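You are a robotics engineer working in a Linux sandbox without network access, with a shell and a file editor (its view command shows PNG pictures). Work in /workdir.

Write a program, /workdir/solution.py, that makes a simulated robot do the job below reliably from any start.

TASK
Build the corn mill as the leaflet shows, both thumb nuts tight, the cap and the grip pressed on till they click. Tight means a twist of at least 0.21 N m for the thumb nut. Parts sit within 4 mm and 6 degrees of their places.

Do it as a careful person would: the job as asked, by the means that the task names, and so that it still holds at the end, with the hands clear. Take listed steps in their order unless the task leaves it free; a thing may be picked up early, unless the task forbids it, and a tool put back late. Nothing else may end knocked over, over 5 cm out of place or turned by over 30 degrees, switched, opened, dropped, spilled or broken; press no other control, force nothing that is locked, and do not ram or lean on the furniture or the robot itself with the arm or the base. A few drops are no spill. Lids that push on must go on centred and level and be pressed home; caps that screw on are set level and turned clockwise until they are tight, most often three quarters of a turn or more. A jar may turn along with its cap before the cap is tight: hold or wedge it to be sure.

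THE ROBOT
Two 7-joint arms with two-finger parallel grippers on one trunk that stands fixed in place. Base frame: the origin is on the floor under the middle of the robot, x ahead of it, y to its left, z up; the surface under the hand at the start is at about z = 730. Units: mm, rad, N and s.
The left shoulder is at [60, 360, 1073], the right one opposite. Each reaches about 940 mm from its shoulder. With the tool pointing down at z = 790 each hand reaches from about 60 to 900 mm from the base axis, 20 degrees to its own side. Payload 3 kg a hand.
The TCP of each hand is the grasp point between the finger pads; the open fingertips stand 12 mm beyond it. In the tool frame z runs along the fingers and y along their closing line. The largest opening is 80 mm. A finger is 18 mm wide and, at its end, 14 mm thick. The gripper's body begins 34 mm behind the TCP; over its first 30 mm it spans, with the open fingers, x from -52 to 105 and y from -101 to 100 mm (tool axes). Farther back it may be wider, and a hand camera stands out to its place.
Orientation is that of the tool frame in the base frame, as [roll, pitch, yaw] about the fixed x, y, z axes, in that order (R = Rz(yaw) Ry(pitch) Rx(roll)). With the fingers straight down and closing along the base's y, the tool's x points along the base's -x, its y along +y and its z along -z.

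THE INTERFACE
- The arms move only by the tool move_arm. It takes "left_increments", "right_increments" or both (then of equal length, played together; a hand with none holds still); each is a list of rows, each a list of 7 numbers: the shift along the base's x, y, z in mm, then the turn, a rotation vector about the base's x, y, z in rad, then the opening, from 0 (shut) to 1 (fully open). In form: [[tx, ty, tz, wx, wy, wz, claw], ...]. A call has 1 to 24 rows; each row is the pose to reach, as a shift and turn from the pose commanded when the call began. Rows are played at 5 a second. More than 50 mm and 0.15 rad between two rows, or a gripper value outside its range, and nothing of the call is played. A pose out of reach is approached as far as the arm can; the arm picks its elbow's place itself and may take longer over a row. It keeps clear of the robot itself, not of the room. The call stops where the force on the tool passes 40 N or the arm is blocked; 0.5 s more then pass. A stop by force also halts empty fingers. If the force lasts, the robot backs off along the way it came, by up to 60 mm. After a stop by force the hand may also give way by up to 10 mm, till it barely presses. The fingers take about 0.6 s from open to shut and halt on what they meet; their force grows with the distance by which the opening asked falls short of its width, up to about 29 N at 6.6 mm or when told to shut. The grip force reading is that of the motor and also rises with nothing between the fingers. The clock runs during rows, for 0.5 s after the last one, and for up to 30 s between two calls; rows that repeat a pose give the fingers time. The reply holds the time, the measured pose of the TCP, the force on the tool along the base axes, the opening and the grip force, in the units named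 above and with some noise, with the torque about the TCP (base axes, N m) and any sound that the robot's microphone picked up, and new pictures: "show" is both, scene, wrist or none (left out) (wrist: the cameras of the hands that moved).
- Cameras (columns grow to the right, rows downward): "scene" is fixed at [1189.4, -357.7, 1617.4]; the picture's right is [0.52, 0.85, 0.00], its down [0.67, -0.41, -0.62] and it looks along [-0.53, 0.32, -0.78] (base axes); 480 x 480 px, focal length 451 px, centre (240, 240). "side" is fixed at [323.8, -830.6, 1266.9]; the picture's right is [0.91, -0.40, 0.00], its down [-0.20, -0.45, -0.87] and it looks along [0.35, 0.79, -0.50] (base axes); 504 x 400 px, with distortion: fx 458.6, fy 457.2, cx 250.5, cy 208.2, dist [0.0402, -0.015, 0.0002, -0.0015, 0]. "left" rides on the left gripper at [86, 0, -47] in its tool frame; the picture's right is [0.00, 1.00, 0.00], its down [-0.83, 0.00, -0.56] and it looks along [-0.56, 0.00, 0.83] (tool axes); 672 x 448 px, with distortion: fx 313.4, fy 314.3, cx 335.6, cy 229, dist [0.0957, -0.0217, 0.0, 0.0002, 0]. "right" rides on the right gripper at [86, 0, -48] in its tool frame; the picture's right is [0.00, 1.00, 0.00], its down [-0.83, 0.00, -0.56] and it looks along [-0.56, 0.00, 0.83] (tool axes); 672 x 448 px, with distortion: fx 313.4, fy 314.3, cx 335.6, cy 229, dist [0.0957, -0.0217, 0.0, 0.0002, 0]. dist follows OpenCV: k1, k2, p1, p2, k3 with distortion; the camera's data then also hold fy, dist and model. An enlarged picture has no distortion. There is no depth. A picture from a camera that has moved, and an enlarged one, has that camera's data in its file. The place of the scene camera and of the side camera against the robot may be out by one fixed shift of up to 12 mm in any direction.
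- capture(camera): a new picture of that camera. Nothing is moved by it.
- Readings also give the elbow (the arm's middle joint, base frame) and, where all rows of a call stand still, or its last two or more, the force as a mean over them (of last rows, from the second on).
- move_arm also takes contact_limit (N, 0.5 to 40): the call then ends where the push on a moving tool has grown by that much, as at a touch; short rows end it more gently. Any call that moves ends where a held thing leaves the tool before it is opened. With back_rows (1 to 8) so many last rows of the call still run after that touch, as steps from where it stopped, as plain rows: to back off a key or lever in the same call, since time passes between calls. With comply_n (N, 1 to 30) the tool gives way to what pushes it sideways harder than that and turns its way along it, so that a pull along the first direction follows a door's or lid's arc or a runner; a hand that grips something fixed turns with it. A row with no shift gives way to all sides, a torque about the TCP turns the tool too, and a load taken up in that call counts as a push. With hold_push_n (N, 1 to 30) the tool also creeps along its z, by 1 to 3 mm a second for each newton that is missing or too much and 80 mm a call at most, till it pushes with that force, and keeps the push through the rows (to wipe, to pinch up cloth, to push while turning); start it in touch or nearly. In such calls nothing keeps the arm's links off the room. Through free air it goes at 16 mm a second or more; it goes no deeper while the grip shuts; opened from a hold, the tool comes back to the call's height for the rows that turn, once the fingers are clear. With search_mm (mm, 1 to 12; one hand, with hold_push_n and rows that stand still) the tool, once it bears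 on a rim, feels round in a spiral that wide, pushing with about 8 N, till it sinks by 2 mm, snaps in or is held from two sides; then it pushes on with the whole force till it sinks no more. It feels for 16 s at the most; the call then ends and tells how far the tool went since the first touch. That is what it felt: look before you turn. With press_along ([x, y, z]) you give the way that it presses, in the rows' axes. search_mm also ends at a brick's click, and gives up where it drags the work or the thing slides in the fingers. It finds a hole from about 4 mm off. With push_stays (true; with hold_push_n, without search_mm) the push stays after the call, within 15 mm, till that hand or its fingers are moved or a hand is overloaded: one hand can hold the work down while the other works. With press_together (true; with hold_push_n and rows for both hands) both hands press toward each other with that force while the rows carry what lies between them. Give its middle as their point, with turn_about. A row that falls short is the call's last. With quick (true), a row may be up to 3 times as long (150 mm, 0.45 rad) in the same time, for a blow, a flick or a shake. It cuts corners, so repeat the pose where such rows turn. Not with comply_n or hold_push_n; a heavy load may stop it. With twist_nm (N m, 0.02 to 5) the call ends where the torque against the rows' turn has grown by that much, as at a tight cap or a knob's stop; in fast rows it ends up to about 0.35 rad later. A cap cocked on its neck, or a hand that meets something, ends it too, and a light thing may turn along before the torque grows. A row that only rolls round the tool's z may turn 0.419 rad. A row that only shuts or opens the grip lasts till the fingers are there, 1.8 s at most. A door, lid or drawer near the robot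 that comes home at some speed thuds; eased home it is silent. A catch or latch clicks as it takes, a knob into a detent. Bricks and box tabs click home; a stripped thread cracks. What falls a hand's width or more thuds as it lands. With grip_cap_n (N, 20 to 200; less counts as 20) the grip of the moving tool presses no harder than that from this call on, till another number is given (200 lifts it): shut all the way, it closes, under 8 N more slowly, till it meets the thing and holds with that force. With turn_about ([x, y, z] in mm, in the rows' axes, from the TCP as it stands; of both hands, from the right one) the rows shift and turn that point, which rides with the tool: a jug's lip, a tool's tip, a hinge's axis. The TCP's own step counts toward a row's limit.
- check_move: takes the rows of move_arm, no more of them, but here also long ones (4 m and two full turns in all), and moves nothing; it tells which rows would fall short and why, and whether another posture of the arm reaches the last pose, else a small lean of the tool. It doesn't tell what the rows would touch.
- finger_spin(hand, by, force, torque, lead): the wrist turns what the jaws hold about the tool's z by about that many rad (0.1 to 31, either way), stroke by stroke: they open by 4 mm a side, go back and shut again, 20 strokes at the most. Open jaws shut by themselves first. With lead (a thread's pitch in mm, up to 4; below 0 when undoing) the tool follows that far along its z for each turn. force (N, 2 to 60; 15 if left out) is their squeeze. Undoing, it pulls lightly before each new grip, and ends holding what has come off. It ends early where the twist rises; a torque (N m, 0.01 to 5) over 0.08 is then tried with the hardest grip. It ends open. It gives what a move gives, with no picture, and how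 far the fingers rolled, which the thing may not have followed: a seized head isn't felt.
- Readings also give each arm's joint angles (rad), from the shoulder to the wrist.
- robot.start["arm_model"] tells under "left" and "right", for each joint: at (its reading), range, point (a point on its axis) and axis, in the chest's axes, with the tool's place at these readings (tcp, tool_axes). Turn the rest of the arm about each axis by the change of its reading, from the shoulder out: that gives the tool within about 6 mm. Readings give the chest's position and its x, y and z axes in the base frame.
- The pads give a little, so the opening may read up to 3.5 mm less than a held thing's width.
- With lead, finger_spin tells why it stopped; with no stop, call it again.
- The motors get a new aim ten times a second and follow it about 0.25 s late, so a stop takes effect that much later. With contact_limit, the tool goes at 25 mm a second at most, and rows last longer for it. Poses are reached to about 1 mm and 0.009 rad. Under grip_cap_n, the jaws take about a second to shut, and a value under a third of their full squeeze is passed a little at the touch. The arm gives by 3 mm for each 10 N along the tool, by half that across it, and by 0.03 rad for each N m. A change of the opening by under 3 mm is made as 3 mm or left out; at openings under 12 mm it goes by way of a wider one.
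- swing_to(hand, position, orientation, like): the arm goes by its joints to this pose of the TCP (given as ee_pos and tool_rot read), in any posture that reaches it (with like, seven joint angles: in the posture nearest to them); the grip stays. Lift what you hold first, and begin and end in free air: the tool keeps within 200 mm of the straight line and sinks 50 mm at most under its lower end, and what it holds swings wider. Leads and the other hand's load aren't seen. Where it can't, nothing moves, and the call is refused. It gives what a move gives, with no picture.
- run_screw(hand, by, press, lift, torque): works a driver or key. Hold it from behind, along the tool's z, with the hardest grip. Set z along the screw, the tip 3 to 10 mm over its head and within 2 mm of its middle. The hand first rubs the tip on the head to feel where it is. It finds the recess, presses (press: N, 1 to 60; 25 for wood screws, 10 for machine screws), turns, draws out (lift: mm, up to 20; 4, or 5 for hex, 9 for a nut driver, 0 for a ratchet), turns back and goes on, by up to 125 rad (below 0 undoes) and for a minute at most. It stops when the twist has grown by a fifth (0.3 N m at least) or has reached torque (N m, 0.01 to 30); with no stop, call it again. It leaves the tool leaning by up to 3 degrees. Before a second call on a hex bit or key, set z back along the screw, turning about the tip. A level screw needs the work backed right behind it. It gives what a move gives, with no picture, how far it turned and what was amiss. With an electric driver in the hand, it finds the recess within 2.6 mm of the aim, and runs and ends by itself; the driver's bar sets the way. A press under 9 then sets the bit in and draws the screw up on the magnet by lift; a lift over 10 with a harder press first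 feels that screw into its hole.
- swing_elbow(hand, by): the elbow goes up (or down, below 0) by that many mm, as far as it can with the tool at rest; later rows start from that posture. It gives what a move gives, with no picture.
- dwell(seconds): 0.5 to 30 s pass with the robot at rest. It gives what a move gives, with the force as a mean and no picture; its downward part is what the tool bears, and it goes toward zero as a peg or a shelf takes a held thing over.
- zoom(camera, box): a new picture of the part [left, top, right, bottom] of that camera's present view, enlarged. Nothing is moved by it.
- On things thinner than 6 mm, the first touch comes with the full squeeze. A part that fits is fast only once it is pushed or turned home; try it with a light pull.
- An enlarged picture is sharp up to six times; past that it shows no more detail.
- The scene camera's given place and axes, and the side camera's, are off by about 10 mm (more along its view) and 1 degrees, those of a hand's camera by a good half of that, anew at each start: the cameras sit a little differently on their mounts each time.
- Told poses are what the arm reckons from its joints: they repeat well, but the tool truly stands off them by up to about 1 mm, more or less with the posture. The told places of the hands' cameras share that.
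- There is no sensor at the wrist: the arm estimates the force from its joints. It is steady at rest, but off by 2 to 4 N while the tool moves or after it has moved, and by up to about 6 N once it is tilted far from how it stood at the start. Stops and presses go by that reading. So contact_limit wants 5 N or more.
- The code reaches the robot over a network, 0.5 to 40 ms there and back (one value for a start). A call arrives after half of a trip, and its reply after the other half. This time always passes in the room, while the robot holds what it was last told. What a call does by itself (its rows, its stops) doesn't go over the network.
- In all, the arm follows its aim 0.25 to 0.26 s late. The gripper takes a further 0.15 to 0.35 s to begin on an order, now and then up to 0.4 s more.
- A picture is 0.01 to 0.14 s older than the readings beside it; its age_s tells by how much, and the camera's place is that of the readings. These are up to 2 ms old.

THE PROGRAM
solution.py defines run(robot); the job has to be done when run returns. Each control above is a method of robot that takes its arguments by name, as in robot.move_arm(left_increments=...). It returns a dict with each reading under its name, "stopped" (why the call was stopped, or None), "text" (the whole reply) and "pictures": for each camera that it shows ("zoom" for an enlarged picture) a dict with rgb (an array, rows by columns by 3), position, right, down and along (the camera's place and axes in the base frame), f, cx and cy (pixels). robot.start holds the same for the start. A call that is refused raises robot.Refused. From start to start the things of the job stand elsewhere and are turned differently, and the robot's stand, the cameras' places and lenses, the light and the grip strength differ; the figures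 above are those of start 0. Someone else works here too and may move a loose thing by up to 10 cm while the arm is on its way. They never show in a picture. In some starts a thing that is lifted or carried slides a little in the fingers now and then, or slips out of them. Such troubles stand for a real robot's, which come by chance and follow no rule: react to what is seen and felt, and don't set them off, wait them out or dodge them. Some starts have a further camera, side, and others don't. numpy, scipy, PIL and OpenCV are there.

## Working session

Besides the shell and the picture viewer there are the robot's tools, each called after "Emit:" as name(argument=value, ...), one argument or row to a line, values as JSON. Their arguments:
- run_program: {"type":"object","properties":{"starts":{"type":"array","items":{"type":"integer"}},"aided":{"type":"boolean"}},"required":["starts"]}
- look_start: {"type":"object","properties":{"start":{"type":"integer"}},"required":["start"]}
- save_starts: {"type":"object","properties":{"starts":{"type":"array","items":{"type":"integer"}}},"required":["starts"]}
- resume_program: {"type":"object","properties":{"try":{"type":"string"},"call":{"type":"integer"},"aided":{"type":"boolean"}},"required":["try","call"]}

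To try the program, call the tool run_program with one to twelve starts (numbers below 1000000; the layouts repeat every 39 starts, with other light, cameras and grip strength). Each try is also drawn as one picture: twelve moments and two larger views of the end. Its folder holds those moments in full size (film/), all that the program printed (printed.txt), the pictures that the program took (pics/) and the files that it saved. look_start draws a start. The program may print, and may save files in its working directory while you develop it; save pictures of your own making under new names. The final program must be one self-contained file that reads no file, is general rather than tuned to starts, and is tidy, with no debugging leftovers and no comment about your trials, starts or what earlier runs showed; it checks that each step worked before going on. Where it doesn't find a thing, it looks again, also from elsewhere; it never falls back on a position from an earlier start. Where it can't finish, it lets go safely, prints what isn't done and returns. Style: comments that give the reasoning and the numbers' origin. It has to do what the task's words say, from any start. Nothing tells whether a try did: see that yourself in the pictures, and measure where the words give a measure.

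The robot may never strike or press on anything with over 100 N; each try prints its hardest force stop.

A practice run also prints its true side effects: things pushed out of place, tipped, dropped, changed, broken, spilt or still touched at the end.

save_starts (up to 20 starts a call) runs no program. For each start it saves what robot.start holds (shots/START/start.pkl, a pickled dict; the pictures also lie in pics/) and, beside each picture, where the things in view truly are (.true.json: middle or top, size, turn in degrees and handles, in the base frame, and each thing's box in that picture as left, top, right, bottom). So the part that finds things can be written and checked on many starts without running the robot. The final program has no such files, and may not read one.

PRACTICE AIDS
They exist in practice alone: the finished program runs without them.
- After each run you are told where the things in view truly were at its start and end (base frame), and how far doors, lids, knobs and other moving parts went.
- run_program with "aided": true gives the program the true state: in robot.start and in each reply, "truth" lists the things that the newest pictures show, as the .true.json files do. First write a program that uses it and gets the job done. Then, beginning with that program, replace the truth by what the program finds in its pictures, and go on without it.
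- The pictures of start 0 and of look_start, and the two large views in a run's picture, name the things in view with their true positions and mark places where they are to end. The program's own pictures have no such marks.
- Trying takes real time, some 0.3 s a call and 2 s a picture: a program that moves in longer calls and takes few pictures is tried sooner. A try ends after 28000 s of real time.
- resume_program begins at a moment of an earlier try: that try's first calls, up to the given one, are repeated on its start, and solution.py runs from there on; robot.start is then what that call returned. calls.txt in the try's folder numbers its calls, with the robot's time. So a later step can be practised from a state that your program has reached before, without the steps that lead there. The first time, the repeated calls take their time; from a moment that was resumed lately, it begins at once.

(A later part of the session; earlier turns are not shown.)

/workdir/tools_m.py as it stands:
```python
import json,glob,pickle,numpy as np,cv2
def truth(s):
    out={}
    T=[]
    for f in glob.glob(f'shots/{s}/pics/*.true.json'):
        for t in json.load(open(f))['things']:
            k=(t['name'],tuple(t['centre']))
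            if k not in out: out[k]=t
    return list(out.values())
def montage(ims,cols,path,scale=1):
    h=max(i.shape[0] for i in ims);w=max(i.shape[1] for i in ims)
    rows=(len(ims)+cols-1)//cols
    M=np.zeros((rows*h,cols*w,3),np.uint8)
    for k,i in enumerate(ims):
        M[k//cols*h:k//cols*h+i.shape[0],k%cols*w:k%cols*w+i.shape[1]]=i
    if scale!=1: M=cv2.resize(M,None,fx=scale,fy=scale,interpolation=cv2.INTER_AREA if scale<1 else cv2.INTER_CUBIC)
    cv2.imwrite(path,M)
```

View /workdir/m1.png

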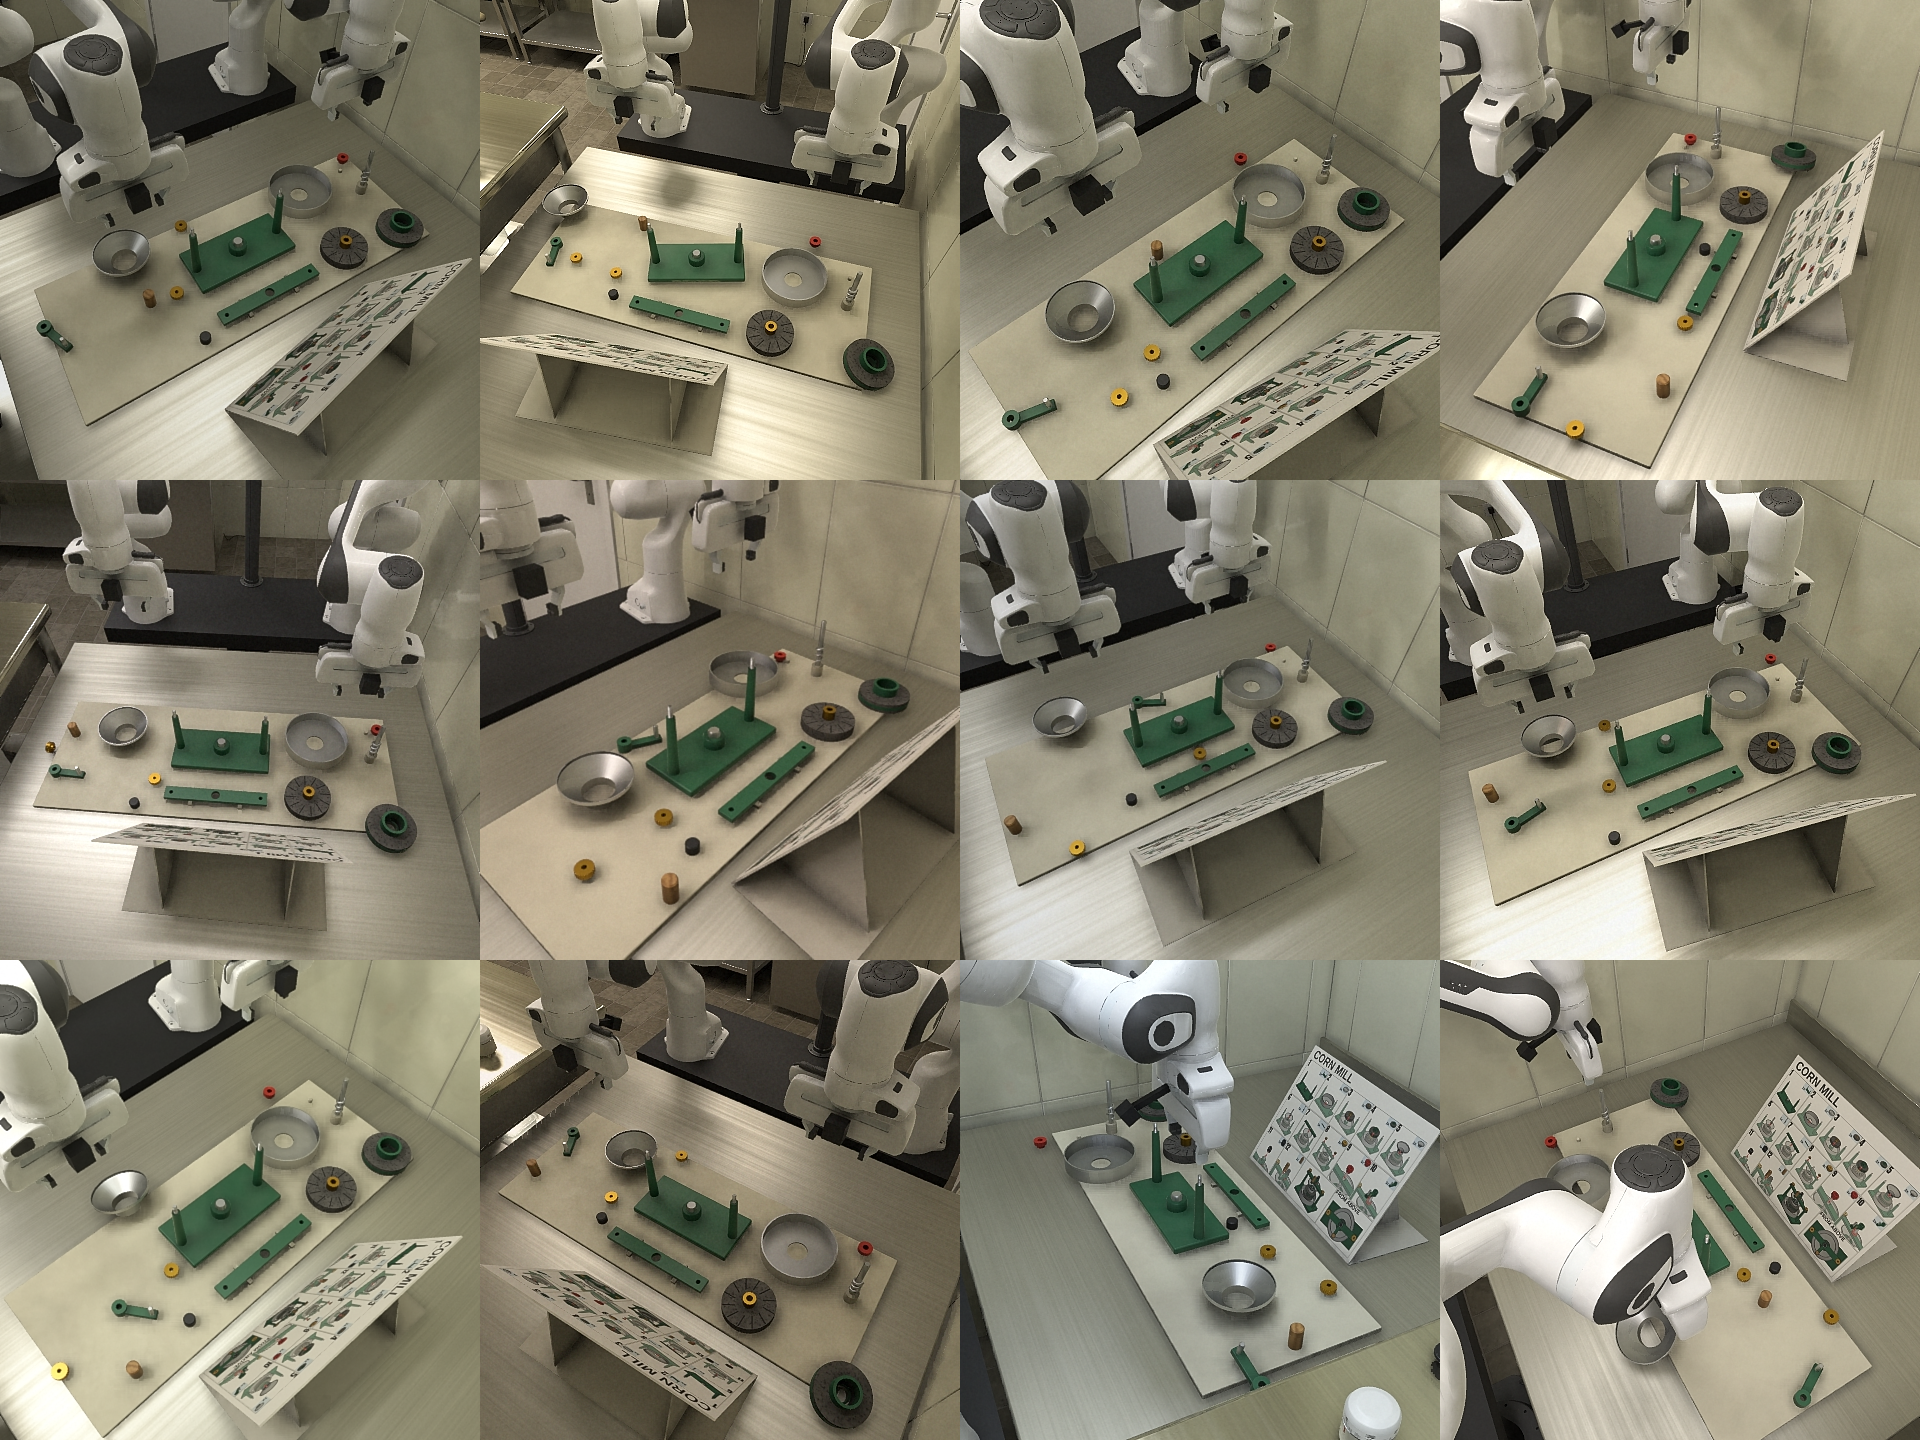

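```bash
cd /workdir; python3 -c "
from tools_m import *
for s in range(39):
    print(s,[ (t['name'],t['centre'],t['tilt'],t['foot_top_z'],t['size']) for t in truth(s) if 'tilt' in t and (t['tilt']>0 or (t['foot_top_z'][0]<741 and t['name'] not in('cream prep board','mill leaflet')))])
for s in range(39):
    d=pickle.load(open(f'shots/{s}/start.pkl','rb'))
    print(s,d['left_ee_pos'],d['left_tool_rot'],d['right_ee_pos'],d['right_tool_rot'],d['chest position'],d['pictures']['scene']['position'],d['pictures']['left']['f'],d['pictures']['right']['f'],list(d['pictures']))
"
cat > solution.py <<'E'
import numpy as np, cv2
from scipy.spatial.transform import Rotation as Rot
def run(robot):
    s=robot.start
    # tilt the right hand so that its camera faces the leaflet
    p=np.array(s['right_ee_pos'])
    rows=[[*( (np.array([620,-20,1080])-p)*k/12), 0,-0.55*k/12,0,1] for k in range(1,13)]
    r=robot.move_arm(right_increments=rows,show='both')
    print(r['text'])
    r=robot.capture(camera='right')
    print(r.keys())
    r=robot.zoom(camera='right',box=[100,0,572,330])
    print(r['text'])
    print({k:(v if k!='rgb' else v.shape) for k,v in r['pictures']['zoom'].items()})
E
```

```text
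0 []
1 [('runner stone', [782.0, 423.0, 762.0], 12, [729.0, 795.0], [110.0, 110.0, 42.0]), ('red nylon bush', [455.0, 256.0, 739.0], 0, [730.0, 749.0], [31.0, 31.0, 19.0])]
2 [('red nylon bush', [417.0, 311.0, 739.0], 0, [730.0, 749.0], [31.0, 31.0, 19.0])]
3 [('runner stone', [774.0, 420.0, 762.0], 13, [725.0, 800.0], [110.0, 110.0, 42.0])]
4 [('thumb nut', [671.0, -481.0, 745.0], 90, [724.0, 765.0], [29.0, 29.0, 16.0])]
5 []
6 [('red nylon bush', [489.0, 360.0, 741.0], 9, [728.0, 753.0], [31.0, 31.0, 19.0])]
7 [('red nylon bush', [472.0, 393.0, 739.0], 0, [730.0, 749.0], [31.0, 31.0, 19.0])]
8 [('corn hopper', [437.0, -160.0, 764.0], 19, [714.0, 813.0], [129.0, 129.0, 50.0]), ('red nylon bush', [415.0, 304.0, 739.0], 0, [730.0, 749.0], [31.0, 31.0, 19.0])]
9 [('runner stone', [778.0, 472.0, 762.0], 12, [728.0, 796.0], [110.0, 110.0, 42.0])]
10 [('red nylon bush', [414.0, 431.0, 739.0], 0, [730.0, 749.0], [31.0, 31.0, 19.0]), ('mill crank', [534.0, -415.0, 763.0], 19, [729.0, 797.0], [29.0, 88.0, 40.0])]
11 [('runner stone', [853.0, 498.0, 761.0], 11, [727.0, 795.0], [110.0, 110.0, 42.0]), ('corn hopper', [486.0, -100.0, 764.0], 19, [715.0, 812.0], [129.0, 129.0, 50.0]), ('red nylon bush', [489.0, 488.0, 741.0], 8, [728.0, 753.0], [31.0, 31.0, 19.0])]
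12 [('wooden grip', [517.0, -350.0, 742.0], 90, [728.0, 756.0], [24.0, 24.0, 42.0])]
13 [('wooden grip', [496.0, -499.0, 742.0], 89, [725.0, 759.0], [24.0, 24.0, 42.0])]
14 [('red nylon bush', [508.0, 391.0, 739.0], 0, [730.0, 749.0], [31.0, 31.0, 19.0])]
15 [('red nylon bush', [466.0, 293.0, 739.0], 0, [730.0, 749.0], [31.0, 31.0, 19.0])]
16 [('wooden grip', [869.0, -304.0, 742.0], 90, [728.0, 756.0], [24.0, 24.0, 42.0])]
17 []
18 [('corn hopper', [436.0, -212.0, 764.0], 19, [714.0, 814.0], [129.0, 129.0, 50.0])]
19 [('runner stone', [794.0, 458.0, 761.0], 11, [726.0, 797.0], [110.0, 110.0, 42.0]), ('corn hopper', [437.0, -168.0, 764.0], 20, [716.0, 812.0], [129.0, 129.0, 50.0]), ('red nylon bush', [422.0, 354.0, 739.0], 0, [730.0, 749.0], [31.0, 31.0, 19.0])]
20 [('runner stone', [796.0, 461.0, 761.0], 11, [730.0, 792.0], [110.0, 110.0, 42.0]), ('red nylon bush', [413.0, 347.0, 739.0], 0, [730.0, 749.0], [31.0, 31.0, 19.0])]
21 [('runner stone', [782.0, 420.0, 761.0], 12, [727.0, 796.0], [110.0, 110.0, 42.0]), ('red nylon bush', [428.0, 328.0, 739.0], 0, [730.0, 749.0], [31.0, 31.0, 19.0]), ('thumb nut', [486.0, -481.0, 744.0], 90, [726.0, 762.0], [29.0, 29.0, 16.0])]
22 [('wooden grip', [877.0, -375.0, 742.0], 90, [728.0, 756.0], [24.0, 24.0, 42.0])]
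23 []
24 [('runner stone', [739.0, 477.0, 761.0], 11, [727.0, 795.0], [110.0, 110.0, 42.0]), ('red nylon bush', [461.0, 328.0, 739.0], 0, [730.0, 749.0], [31.0, 31.0, 19.0])]
25 [('wooden grip', [409.0, -244.0, 742.0], 89, [725.0, 759.0], [24.0, 24.0, 42.0])]
26 [('red nylon bush', [406.0, 299.0, 739.0], 0, [730.0, 749.0], [31.0, 31.0, 19.0]), ('mill crank', [536.0, -424.0, 760.0], 17, [728.0, 792.0], [29.0, 88.0, 40.0])]
27 [('mill crank', [615.0, -478.0, 759.0], 15, [729.0, 790.0], [29.0, 88.0, 40.0])]
28 [('red nylon bush', [471.0, 481.0, 739.0], 0, [730.0, 749.0], [31.0, 31.0, 19.0])]
29 [('runner stone', [824.0, 520.0, 762.0], 13, [725.0, 800.0], [110.0, 110.0, 42.0]), ('red nylon bush', [529.0, 448.0, 739.0], 0, [730.0, 749.0], [31.0, 31.0, 19.0]), ('wooden grip', [516.0, -149.0, 742.0], 90, [728.0, 756.0], [24.0, 24.0, 42.0])]
30 []
31 [('runner stone', [845.0, 502.0, 761.0], 11, [728.0, 793.0], [110.0, 110.0, 42.0])]
32 [('red nylon bush', [411.0, 375.0, 739.0], 0, [730.0, 749.0], [31.0, 31.0, 19.0])]
33 [('runner stone', [798.0, 350.0, 762.0], 12, [726.0, 797.0], [110.0, 110.0, 42.0])]
34 [('mill crank', [664.0, -416.0, 763.0], 21, [728.0, 798.0], [29.0, 88.0, 40.0]), ('thumb nut', [899.0, -307.0, 743.0], 52, [722.0, 764.0], [29.0, 29.0, 16.0])]
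35 [('red nylon bush', [471.0, 326.0, 739.0], 0, [730.0, 749.0], [31.0, 31.0, 19.0])]
36 [('corn hopper', [438.0, -8.0, 764.0], 20, [714.0, 814.0], [129.0, 129.0, 50.0]), ('mill crank', [791.0, -313.0, 763.0], 18, [730.0, 796.0], [29.0, 88.0, 40.0])]
37 [('runner stone', [774.0, 473.0, 762.0], 12, [726.0, 797.0], [110.0, 110.0, 42.0]), ('wooden grip', [461.0, -206.0, 742.0], 90, [728.0, 756.0], [24.0, 24.0, 42.0])]
38 [('red nylon bush', [413.0, 325.0, 739.0], 0, [730.0, 749.0], [31.0, 31.0, 19.0]), ('mill crank', [806.0, -330.0, 758.0], 17, [729.0, 787.0], [29.0, 88.0, 40.0])]
0 [634.9, 246.3, 1044.1] [3.141, 0.0, -3.141] [653.4, -244.5, 1031.8] [-3.14, 0.0, 3.14] [-0.0, -0.1, 1073.0] [1189.4 -357.7 1617.4] 313.4 313.4 ['scene', 'right', 'left', 'side']
1 [544.2, 264.1, 1040.2] [3.142, 0.0, 3.14] [504.9, -207.6, 1076.7] [3.141, 0.0, 3.141] [-0.0, -0.0, 1072.9] [1242.7  209.8 1635.3] 313.4 313.4 ['scene', 'right', 'left', 'side']
2 [469.6, 238.4, 1001.3] [3.141, 0.0, 3.141] [582.3, -178.3, 1097.4] [-3.141, 0.0, 3.141] [0.3, 0.0, 1073.0] [1037.5 -337.4 1627.9] 313.4 313.4 ['scene', 'right', 'left', 'side']
3 [516.1, 202.9, 1049.7] [3.141, -0.002, -3.141] [468.3, -221.5, 1085.8] [3.141, 0.002, -3.14] [-0.1, 0.1, 1072.9] [1022.  -926.3 1716.8] 313.4 313.4 ['scene', 'right', 'left', 'side']
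4 [640.1, 278.9, 995.9] [3.141, 0.0, -3.141] [509.3, -245.8, 1091.0] [-3.141, 0.0, 3.14] [-0.1, -0.1, 1072.9] [1248.3   71.9 1628.1] 313.4 313.4 ['scene', 'right', 'left', 'side']
5 [510.4, 133.6, 1058.4] [3.141, 0.0, -3.141] [449.6, -264.9, 1055.8] [3.141, 0.0, 3.141] [-0.2, -0.2, 1073.0] [1089.1 -559.6 1349. ] 313.4 313.4 ['scene', 'right', 'left', 'side']
6 [546.1, 159.2, 996.8] [3.141, 0.001, 3.14] [636.1, -228.8, 1053.5] [-3.138, 0.0, -3.138] [-0.1, -0.1, 1073.0] [1242.4 -288.1 1547.6] 313.4 313.4 ['scene', 'right', 'left', 'side']
7 [675.9, 177.4, 1020.3] [3.142, 0.0, 3.142] [630.3, -256.5, 1005.0] [3.141, 0.0, -3.142] [0.1, -0.0, 1073.1] [1257.5 -288.1 1586.2] 313.4 313.4 ['scene', 'right', 'left', 'side']
8 [468.0, 215.7, 1086.7] [-3.141, 0.0, 3.141] [517.9, -242.6, 1053.8] [3.141, 0.0, -3.142] [-0.1, 0.0, 1072.9] [1004.6 -349.  1669.3] 313.4 313.4 ['scene', 'right', 'left', 'side']
9 [519.2, 279.7, 1062.3] [3.141, 0.0, -3.141] [586.8, -220.8, 1035.8] [-3.141, 0.0, 3.141] [0.1, 0.1, 1073.0] [1102.1  419.8 1621.5] 313.4 313.4 ['scene', 'right', 'left', 'side']
10 [599.5, 274.4, 1060.3] [3.141, 0.0, 3.14] [523.6, -195.9, 1055.1] [-3.141, -0.002, 3.142] [0.0, 0.0, 1072.9] [ 158.  -996.3 1579.2] 313.4 313.4 ['scene', 'right', 'left', 'side']
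11 [578.5, 372.7, 1045.8] [-3.141, 0.0, -3.142] [499.2, -132.5, 1032.8] [3.142, 0.0, 3.141] [-0.1, 0.1, 1073.0] [ 397.8 -390.4 1661.3] 313.4 313.4 ['scene', 'right', 'left', 'side']
12 [508.5, 333.2, 1048.5] [3.141, 0.0, 3.14] [651.5, -202.4, 1094.7] [3.141, -0.001, -3.142] [-0.0, 0.1, 1072.9] [ 179.4 -579.1 1405.4] 313.4 313.4 ['scene', 'right', 'left', 'side']
13 [611.9, 199.6, 1066.4] [-3.142, 0.0, 3.141] [487.6, -316.0, 1012.3] [-3.142, 0.0, 3.141] [-0.1, 0.2, 1073.0] [1194.  -374.2 1566.5] 313.4 313.4 ['scene', 'right', 'left', 'side']
14 [505.5, 190.0, 1056.2] [3.141, 0.0, 3.139] [593.4, -180.1, 1063.8] [-3.142, 0.0, 3.14] [-0.1, 0.0, 1073.1] [   13.7 -1269.6  1716.6] 313.4 313.4 ['scene', 'right', 'left', 'side']
15 [570.6, 191.8, 1052.6] [3.142, 0.0, 3.14] [486.1, -242.3, 1013.6] [-3.141, 0.0, -3.142] [0.2, 0.0, 1073.0] [ 391.1 -814.3 1407.4] 313.4 313.4 ['scene', 'right', 'left', 'side']
16 [564.7, 232.1, 1011.1] [3.142, 0.0, 3.142] [504.1, -239.1, 1070.2] [3.142, 0.004, 3.14] [-0.1, -0.1, 1073.3] [1109.8 -518.6 1479.3] 313.4 313.4 ['scene', 'right', 'left', 'side']
17 [633.9, 232.5, 1065.5] [-3.141, 0.0, 3.14] [601.5, -263.8, 1094.9] [-3.14, 0.0, -3.141] [0.0, 0.0, 1072.9] [ 100.3 -912.6 1646.9] 313.4 313.4 ['scene', 'right', 'left', 'side']
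18 [476.5, 294.0, 1002.0] [-3.141, 0.0, -3.142] [489.6, -197.3, 1082.7] [-3.142, 0.002, 3.14] [0.1, 0.1, 1073.1] [ 213.3 -674.6 1385.5] 313.4 313.4 ['scene', 'right', 'left', 'side']
19 [560.8, 220.5, 1023.6] [-3.142, 0.0, 3.14] [568.4, -221.6, 1013.9] [-3.141, 0.0, 3.14] [-0.1, 0.2, 1073.0] [ 934.6 -458.6 1592.4] 313.4 313.4 ['scene', 'right', 'left', 'side']
20 [539.4, 285.1, 1044.1] [3.142, 0.0, 3.141] [585.1, -179.9, 1074.8] [-3.142, 0.0, 3.141] [-0.1, -0.1, 1073.0] [ 202.  -905.7 1622.7] 313.4 313.4 ['scene', 'right', 'left', 'side']
21 [476.9, 197.5, 1100.0] [-3.141, 0.0, 3.141] [531.7, -299.0, 1035.3] [-3.141, -0.002, -3.141] [0.1, 0.1, 1073.0] [1076.9 -353.9 1685.8] 313.4 313.4 ['scene', 'right', 'left', 'side']
22 [571.9, 176.4, 1028.7] [-3.141, 0.0, 3.141] [606.1, -326.1, 1007.8] [3.142, 0.0, -3.141] [-0.3, -0.0, 1072.9] [1125.9 -296.8 1633.9] 313.4 313.4 ['scene', 'right', 'left', 'side']
23 [476.6, 191.6, 1058.6] [3.142, 0.0, 3.14] [567.2, -257.9, 1044.1] [-3.141, 0.0, -3.138] [-0.2, -0.1, 1072.8] [ 853.6 -802.3 1797.5] 313.4 313.4 ['scene', 'right', 'left', 'side']
24 [597.1, 312.8, 1084.6] [3.141, 0.0, 3.14] [595.3, -311.8, 1037.7] [-3.141, 0.0, -3.142] [-0.1, -0.0, 1073.1] [ 175.7 -623.  1375.9] 313.4 313.4 ['scene', 'right', 'left', 'side']
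25 [493.6, 148.6, 1090.8] [-3.141, 0.0, 3.14] [583.2, -284.6, 995.6] [3.142, 0.0, -3.141] [-0.1, -0.1, 1073.0] [1159.5 -547.5 1404. ] 313.4 313.4 ['scene', 'right', 'left', 'side']
26 [555.4, 270.4, 1028.0] [3.141, 0.0, -3.141] [570.8, -245.0, 994.7] [-3.141, 0.0, 3.14] [-0.1, -0.1, 1073.2] [ 960.2  412.5 1686.9] 313.4 313.4 ['scene', 'right', 'left', 'side']
27 [624.2, 218.1, 1074.4] [3.141, 0.0, 3.14] [612.6, -221.9, 1101.1] [3.142, 0.0, -3.142] [0.0, -0.0, 1072.9] [ 194.3 -937.9 1727.8] 313.4 313.4 ['scene', 'right', 'left', 'side']
28 [559.3, 270.6, 1047.3] [-3.142, 0.0, 3.141] [605.2, -133.5, 993.1] [-3.142, 0.0, 3.14] [-0.0, 0.1, 1073.0] [1069.8 -630.  1889.6] 313.4 313.4 ['scene', 'right', 'left', 'side']
29 [550.9, 375.2, 1064.2] [3.142, 0.0, 3.142] [539.0, -171.6, 1046.0] [3.142, 0.0, 3.141] [0.1, -0.1, 1072.9] [ 963.8 -869.2 1725.4] 313.4 313.4 ['scene', 'right', 'left', 'side']
30 [580.1, 206.0, 1013.4] [3.142, 0.0, 3.141] [445.1, -275.6, 1040.6] [3.142, 0.0, 3.141] [-0.0, 0.1, 1073.0] [1180.8 -288.2 1583. ] 313.4 313.4 ['scene', 'right', 'left', 'side']
31 [486.0, 288.0, 995.7] [3.141, 0.002, 3.141] [655.0, -161.1, 1021.6] [-3.14, 0.0, -3.141] [0.1, -0.1, 1073.0] [1069.  -519.1 1390.6] 313.4 313.4 ['scene', 'right', 'left', 'side']
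32 [491.7, 159.1, 1086.1] [-3.141, 0.0, -3.142] [490.7, -230.6, 1094.2] [3.142, 0.0, 3.141] [0.1, -0.1, 1072.8] [ 120.7 -666.5 1357.7] 313.4 313.4 ['scene', 'right', 'left', 'side']
33 [602.4, 168.3, 1006.5] [3.14, -0.002, -3.141] [507.3, -324.0, 995.1] [-3.141, 0.0, -3.141] [0.1, -0.1, 1073.0] [ 806.2 -588.9 1599.6] 313.4 313.4 ['scene', 'right', 'left', 'side']
34 [480.3, 189.2, 1013.8] [-3.14, 0.002, 3.141] [657.9, -181.7, 993.5] [3.141, 0.0, 3.142] [0.0, 0.1, 1072.9] [  454.1 -1425.8  1777.6] 313.4 313.4 ['scene', 'right', 'left', 'side']
35 [618.0, 291.6, 1102.1] [-3.142, 0.0, 3.141] [540.4, -203.0, 1025.1] [-3.142, 0.0, 3.142] [-0.2, -0.0, 1073.0] [ 704.7 -512.2 1619.1] 313.4 313.4 ['scene', 'right', 'left', 'side']
36 [617.2, 314.5, 1070.8] [-3.141, 0.0, -3.142] [632.6, -264.0, 1047.3] [-3.14, 0.0, -3.14] [-0.1, -0.2, 1073.0] [1096.8 -433.9 1515.7] 313.4 313.4 ['scene', 'right', 'left', 'side']
37 [541.5, 210.6, 1043.7] [-3.141, 0.0, 3.141] [548.1, -192.7, 1036.7] [3.14, -0.004, 3.136] [-0.0, 0.1, 1073.0] [ 982.2 -770.3 1832.9] 313.4 313.4 ['scene', 'right', 'left', 'side']
38 [581.5, 250.9, 1022.5] [-3.141, -0.002, -3.14] [633.3, -280.5, 1100.6] [-3.141, 0.0, -3.141] [-0.1, -0.0, 1073.0] [1030.7 -714.2 1868.7] 313.4 313.4 ['scene', 'right', 'left', 'side']
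```

Emit:
run_program(
  starts=[0],
  aided=true,
)

```text
start 0: the program ran to its end; ended at 3 s after 3 calls; force stops 0; side effects: none; picture: runs/003_start0/film.png
truly, at the start (base frame, mm): mill base middle [645.0, -33.0, 823.0], turned -91.0 degrees; masa pan middle [567.0, 204.0, 759.0], turned -102.0 degrees; bed stone middle [768.0, 186.0, 763.0], turned -91.0 degrees; runner stone middle [791.0, 342.0, 763.0], turned -35.0 degrees; corn hopper middle [534.0, -269.0, 767.0], turned 23.0 degrees; feed shaft middle [639.0, 352.0, 812.0], turned -91.0 degrees; mill bridge middle [780.0, -34.0, 755.0], turned -91.0 degrees; red nylon bush middle [526.0, 384.0, 751.0], turned -42.0 degrees; mill crank middle [633.0, -465.0, 762.0], turned 112.0 degrees; thumb nut middle [672.0, -206.0, 750.0], turned -45.0 degrees; thumb nut middle [507.0, -111.0, 750.0], turned -36.0 degrees; black shaft cap middle [797.0, -204.0, 751.0], turned -105.0 degrees; wooden grip middle [660.0, -264.0, 763.0], turned -100.0 degrees; cream prep board middle [665.0, -33.0, 749.0], turned -91.0 degrees
truly, at the end (base frame, mm): mill base middle [645.0, -33.0, 823.0], turned -91.0 degrees; masa pan middle [567.0, 204.0, 759.0], turned -102.0 degrees; bed stone middle [768.0, 186.0, 763.0], turned -91.0 degrees; runner stone middle [791.0, 342.0, 763.0], turned -35.0 degrees; corn hopper middle [534.0, -269.0, 767.0], turned 23.0 degrees; feed shaft middle [639.0, 352.0, 812.0], turned -91.0 degrees; mill bridge middle [780.0, -34.0, 755.0], turned -91.0 degrees; red nylon bush middle [526.0, 384.0, 751.0], turned -42.0 degrees; mill crank middle [633.0, -465.0, 762.0], turned 112.0 degrees; thumb nut middle [672.0, -206.0, 750.0], turned -45.0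 degrees; thumb nut middle [507.0, -111.0, 750.0], turned -36.0 degrees; black shaft cap middle [797.0, -204.0, 751.0], turned -105.0 degrees; wooden grip middle [660.0, -264.0, 763.0], turned -100.0 degrees; cream prep board middle [665.0, -33.0, 749.0], turned -91.0 degrees
time: 3.0
left_ee_pos: [634.9, 246.2, 1044.1]
left_tool_rot: [3.141, 0.0, -3.141]
left_ft_force: [1.1, -2.1, -0.4]
left_torque: [0.27, 0.1, -0.03]
left_finger_gap: 80.1
left_gripper_force: 0.1
left_joint angles: [0.11, 0.14, 0.089, 1.963, -0.014, 1.04, 0.204]
left_elbow: [183.8, 338.9, 1375.0]
right_ee_pos: [620.1, -18.8, 1080.0]
right_tool_rot: [3.14, 0.548, 3.14]
right_ft_force: [-0.6, -2.3, -1.6]
right_torque: [-0.04, -0.19, 0.02]
right_finger_gap: 80.1
right_gripper_force: 0.0
right_joint angles: [0.408, 0.14, 0.176, 2.018, -0.583, 0.592, 1.004]
right_elbow: [167.9, -296.9, 1374.9]
right joints allow a turn about the tool's z of: [1.047, -4.712]
chest position: [-0.0, -0.2, 1073.0]
chest axes: [[1.0, 0.0, 0.0], [0.0, 1.0, 0.0001], [0.0, -0.0001, 1.0]]
dict_keys(['stopped', 'text', 'taken', 'truth', 'pictures'])
1.40 times; it has an f, cx and cy of its own
{'position': array([ 522.7,  -18.5, 1074.9]), 'right': array([8.0e-04, 1.0e+00, 1.1e-03]), 'down': array([ 0.4116, -0.0013,  0.9114]), 'along': array([ 9.114e-01, -4.000e-04, -4.116e-01]), 'f': 440.1, 'cx': 335.5, 'cy': 307.8, 'age_s': 0.029, 'rgb': (448, 672, 3)}
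```

```bash
cd /workdir; ls -R runs/003_start0; cat runs/003_start0/calls.txt
```

```text
runs/003_start0:
calls.txt
film
film.png
pics
printed.txt
solution.py

runs/003_start0/film:
00_0s.png
01_0s.png
02_0s.png
03_3s.png
04_3s.png
05_3s.png
06_3s.png
07_3s.png
08_3s.png
09_3s.png
10_3s.png
11_3s.png

runs/003_start0/pics:
000_left.json
000_left.png
000_right.json
000_right.png
000_scene.json
000_scene.png
000_side.json
000_side.png
001_right.json
001_right.png
001_scene.json
001_scene.png
002_right.json
002_right.png
003_zoom.json
003_zoom.png
1 3.0 s move_arm
2 3.0 s capture
3 3.1 s zoom
```

View /workdir/runs/003_start0/pics/002_right.png

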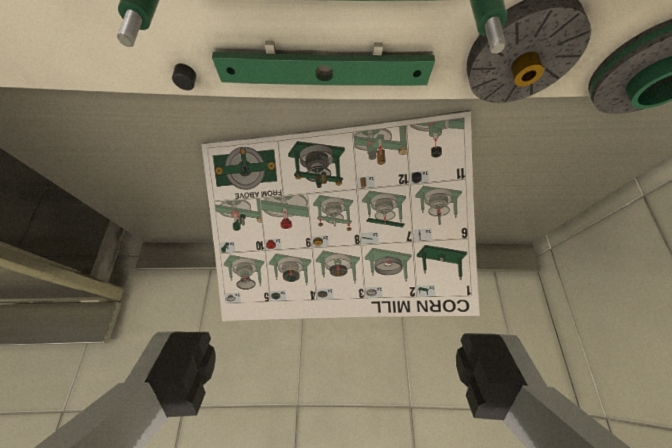

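View /workdir/runs/003_start0/film.png

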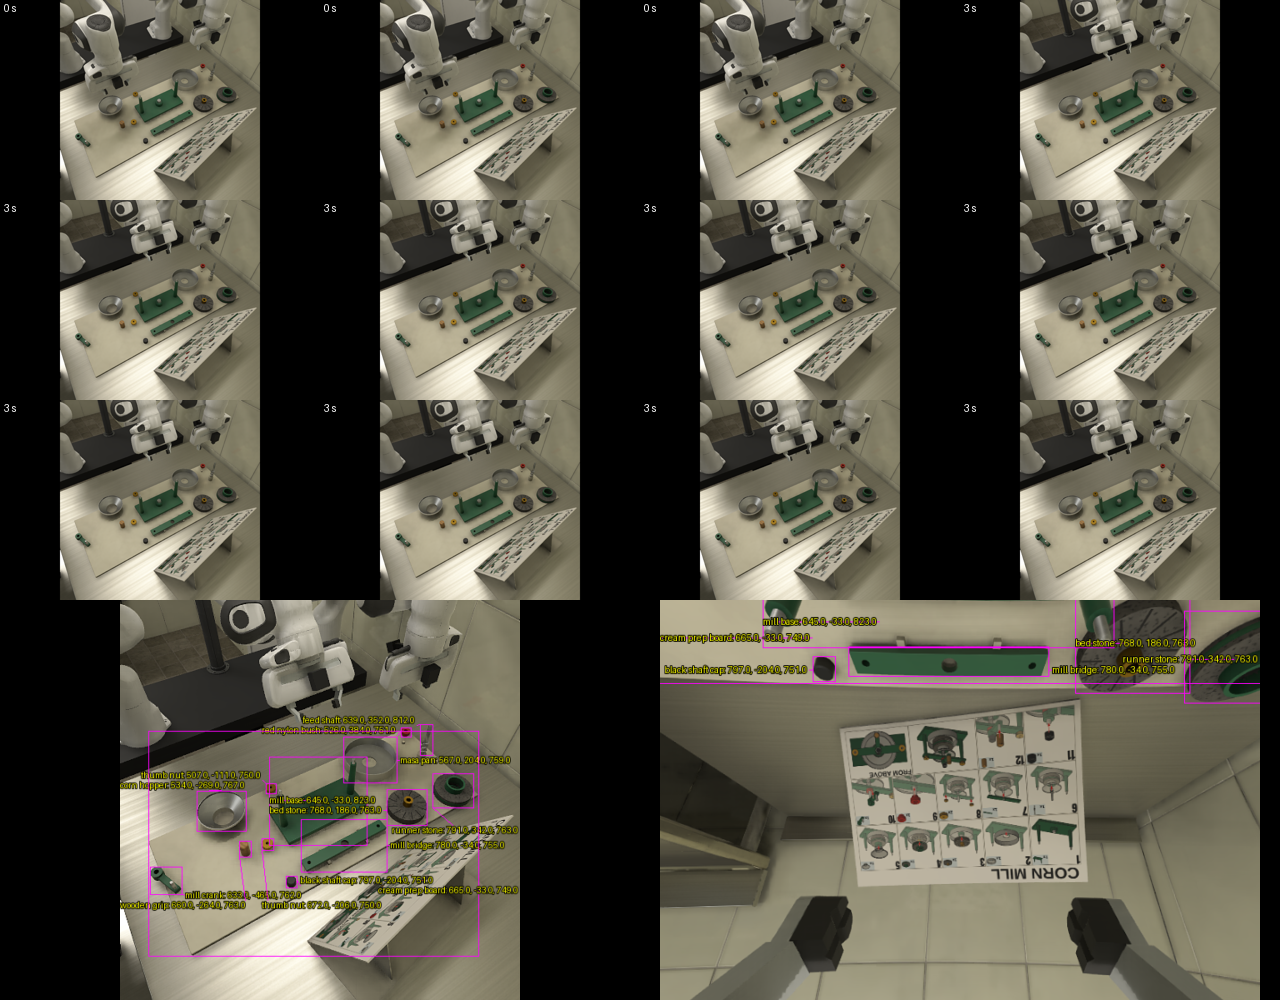

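```bash
cd /workdir; cat > solution.py <<'E'
import numpy as np, cv2
def run(robot):
    s=robot.start
    p=np.array(s['right_ee_pos'])
    rows=[[*( (np.array([620,-20,1080])-p)*k/12), 0,-0.55*k/12,0,1] for k in range(1,13)]
    r=robot.move_arm(right_increments=rows)
    for y in (240,175,110):
        for x in (375,290,200):
            r=robot.zoom(camera='right',box=[x,y,x+112,y+75+10])
E
```

```text
(no output)
```

Emit:
run_program(
  starts=[0],
  aided=true,
)

```text
start 0: the program ran to its end; ended at 3 s after 10 calls; force stops 0; side effects: none; picture: runs/004_start0/film.png
truly, at the start (base frame, mm): mill base middle [645.0, -33.0, 823.0], turned -91.0 degrees; masa pan middle [567.0, 204.0, 759.0], turned -102.0 degrees; bed stone middle [768.0, 186.0, 763.0], turned -91.0 degrees; runner stone middle [791.0, 342.0, 763.0], turned -35.0 degrees; corn hopper middle [534.0, -269.0, 767.0], turned 23.0 degrees; feed shaft middle [639.0, 352.0, 812.0], turned -91.0 degrees; mill bridge middle [780.0, -34.0, 755.0], turned -91.0 degrees; red nylon bush middle [526.0, 384.0, 751.0], turned -42.0 degrees; mill crank middle [633.0, -465.0, 762.0], turned 112.0 degrees; thumb nut middle [672.0, -206.0, 750.0], turned -45.0 degrees; thumb nut middle [507.0, -111.0, 750.0], turned -36.0 degrees; black shaft cap middle [797.0, -204.0, 751.0], turned -105.0 degrees; wooden grip middle [660.0, -264.0, 763.0], turned -100.0 degrees; cream prep board middle [665.0, -33.0, 749.0], turned -91.0 degrees
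truly, at the end (base frame, mm): mill base middle [645.0, -33.0, 823.0], turned -91.0 degrees; masa pan middle [567.0, 204.0, 759.0], turned -102.0 degrees; bed stone middle [768.0, 186.0, 763.0], turned -91.0 degrees; runner stone middle [791.0, 342.0, 763.0], turned -35.0 degrees; corn hopper middle [534.0, -269.0, 767.0], turned 23.0 degrees; feed shaft middle [639.0, 352.0, 812.0], turned -91.0 degrees; mill bridge middle [780.0, -34.0, 755.0], turned -91.0 degrees; red nylon bush middle [526.0, 384.0, 751.0], turned -42.0 degrees; mill crank middle [633.0, -465.0, 762.0], turned 112.0 degrees; thumb nut middle [672.0, -206.0, 750.0], turned -45.0 degrees; thumb nut middle [507.0, -111.0, 750.0], turned -36.0 degrees; black shaft cap middle [797.0, -204.0, 751.0], turned -105.0 degrees; wooden grip middle [660.0, -264.0, 763.0], turned -100.0 degrees; cream prep board middle [665.0, -33.0, 749.0], turned -91.0 degrees
```

```bash
cd /workdir; ls runs/004_start0/pics; python3 -c "
from tools_m import *
fs=sorted(glob.glob('runs/004_start0/pics/*zoom.png'))
ims=[cv2.imread(f)[::-1,::-1] for f in fs]
print(ims[0].shape)
montage(ims,3,'m1.png')
"
```

```text
000_left.json
000_left.png
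000_right.json
000_right.png
000_scene.json
000_scene.png
000_side.json
000_side.png
002_zoom.json
002_zoom.png
003_zoom.json
003_zoom.png
004_zoom.json
004_zoom.png
005_zoom.json
005_zoom.png
006_zoom.json
006_zoom.png
007_zoom.json
007_zoom.png
008_zoom.json
008_zoom.png
009_zoom.json
009_zoom.png
010_zoom.json
010_zoom.png
(448, 672, 3)
```

View /workdir/m1.png

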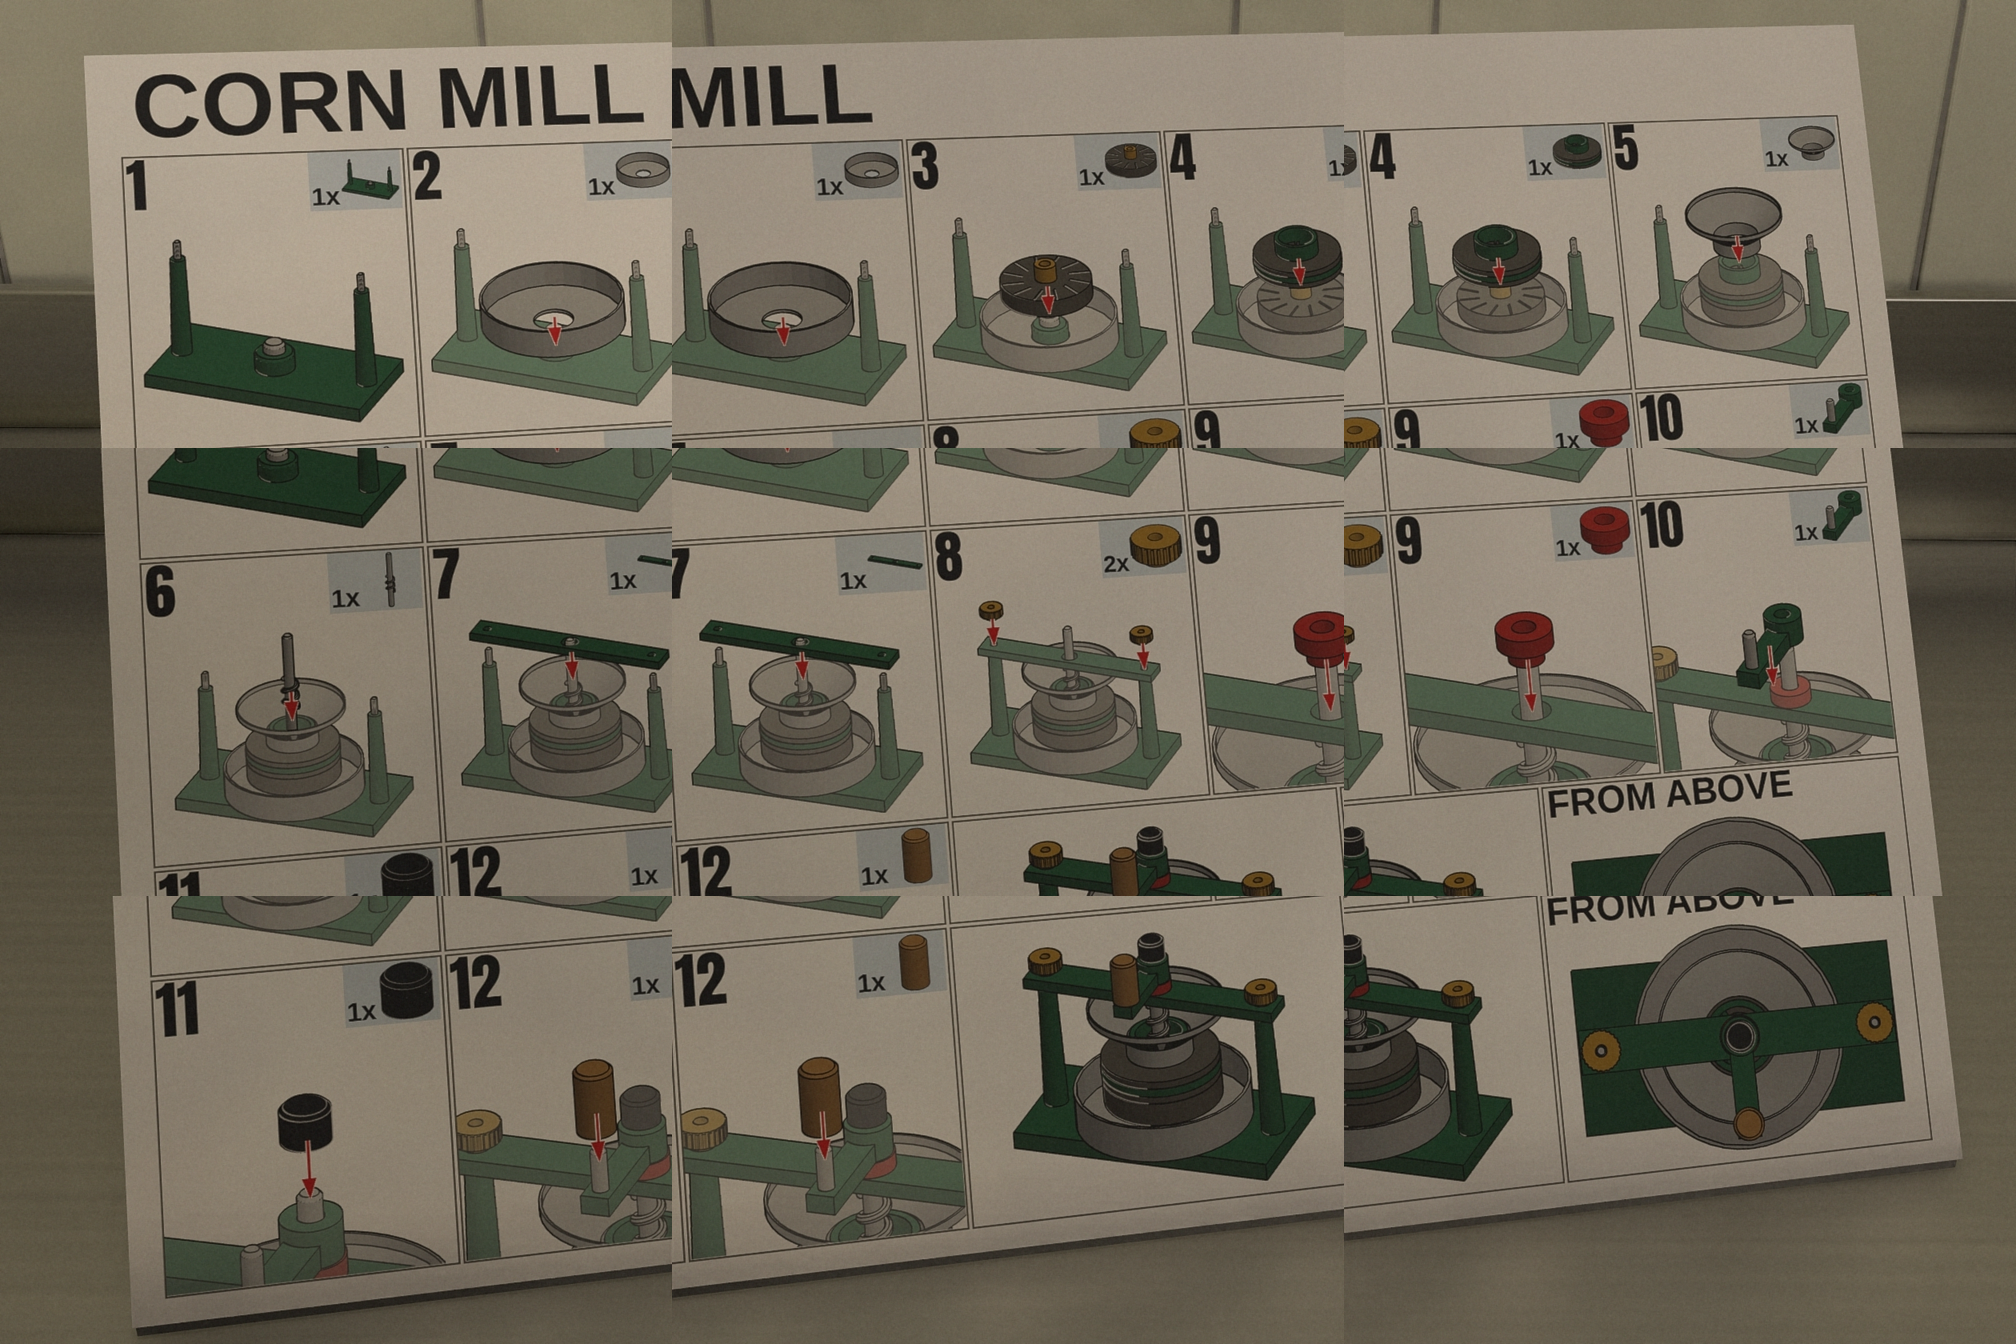

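```bash
cd /workdir
cat > xlib.py <<'E'
import numpy as np, cv2, pickle, time
from scipy.spatial.transform import Rotation as Rot
def rv(v): return Rot.from_rotvec(v).as_matrix()
DOWN=np.diag([-1.,1.,-1.])
def Rz(a): return rv([0,0,a])
class Arm:
    def __init__(s,robot,side):
        s.r=robot; s.side=side; s.read(robot.start); s.p=s.mp.copy(); s.R=s.mR.copy(); s.claw=min(1,robot.start[side+'_finger_gap']/80)
    def read(s,r):
        s.last=r
        s.mp=np.array(r[s.side+'_ee_pos']); s.mR=Rot.from_euler('xyz',r[s.side+'_tool_rot']).as_matrix()
        s.q=np.array(r[s.side+'_joint angles']); s.gap=r[s.side+'_finger_gap']; s.f=np.array(r[s.side+'_ft_force'])
    def go(s,p,R=None,claw=None,step=45,astep=.14,hold=0,**kw):
        p=np.array(p,float); R=s.R if R is None else R; claw=s.claw if claw is None else claw
        w=Rot.from_matrix(R@s.R.T).as_rotvec(); d=p-s.p
        n=max(1,int(np.ceil(max(np.linalg.norm(d)/step,np.linalg.norm(w)/astep))))
        k=0
        while k<n:
            m=min(24-hold,n-k)
            rows=[[*map(float,d*i/n),*map(float,w*i/n),float(claw)] for i in range(1,m+1)]
            k+=m
            if k==n: rows+=[rows[-1]]*hold
            r=s.r.move_arm(**{s.side+'_increments':rows},**kw); s.read(r); s.claw=claw
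            if r['stopped']:
                print('STOP',r['stopped']); s.p=s.mp.copy(); s.R=s.mR.copy(); return r
            s.p=s.p+d*m/n; s.R=rv(w*m/n)@s.R
        return r
    def aim(s,target,dist,R):
        "put camera at dist from target with tool orientation R"
        c=np.array(target)-dist*(R@np.array([-.563,0,.826]))
        return s.go(c-R@np.array([86,0,-47.]),R,hold=1)
    def zoom_at(s,P,size):
        c=s.mp+s.mR@np.array([86,0,-47.])
        A=s.mR@np.array([[0,1,0],[-.826,0,-.563],[-.563,0,.826]]).T
        v=A.T@(np.array(P)-c); u=v[:2]/v[2]; r2=u@u; u=u*(1+.0957*r2-.0217*r2*r2)*313.6+[335.6,229]
        h=max(size/2/np.linalg.norm(v)*313.6*(1+r2),37.4)
        return s.r.zoom(camera=s.side,box=[float(u[0]-1.5*h),float(u[1]-h),float(u[0]+1.5*h),float(u[1]+h)])
E
cat xlib.py > solution.py; cat >> solution.py <<'E'
def run(robot):
    L=Arm(robot,'left'); R=Arm(robot,'right')
    # cameras look nearly level from the robot's side: profile views
    Rp=rv([0,-.85,0])@DOWN
    for A,P,sz in [(L,(639,352,812),160),(L,(526,384,751),40),(L,(567,204,759),130),(L,(768,186,763),90),(L,(791,342,763),90)]:
        pass
    L.go([430,300,1000],Rp); r=L.go([400,300,850],hold=1,show='wrist'); print(r['text'])
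    for P,sz in [((639,352,812),170),((639,352,780),70),((639,352,850),70),((526,384,751),40),((567,204,759),130),((768,186,763),90),((791,342,763),90)]:
        L.zoom_at(P,sz)
    L.go([430,300,1000]); 
    R.go([400,-150,1000],Rp); r=R.go([390,-150,850],hold=1,show='wrist'); print(r['text'])
    for P,sz in [((645,-33,823),220),((645,-33,775),60),((645,-143,885),60),((507,-111,750),30),((534,-269,767),100),((672,-206,750),30),((797,-204,751),30)]:
        R.zoom_at(P,sz)
E
```

```text
(no output)
```

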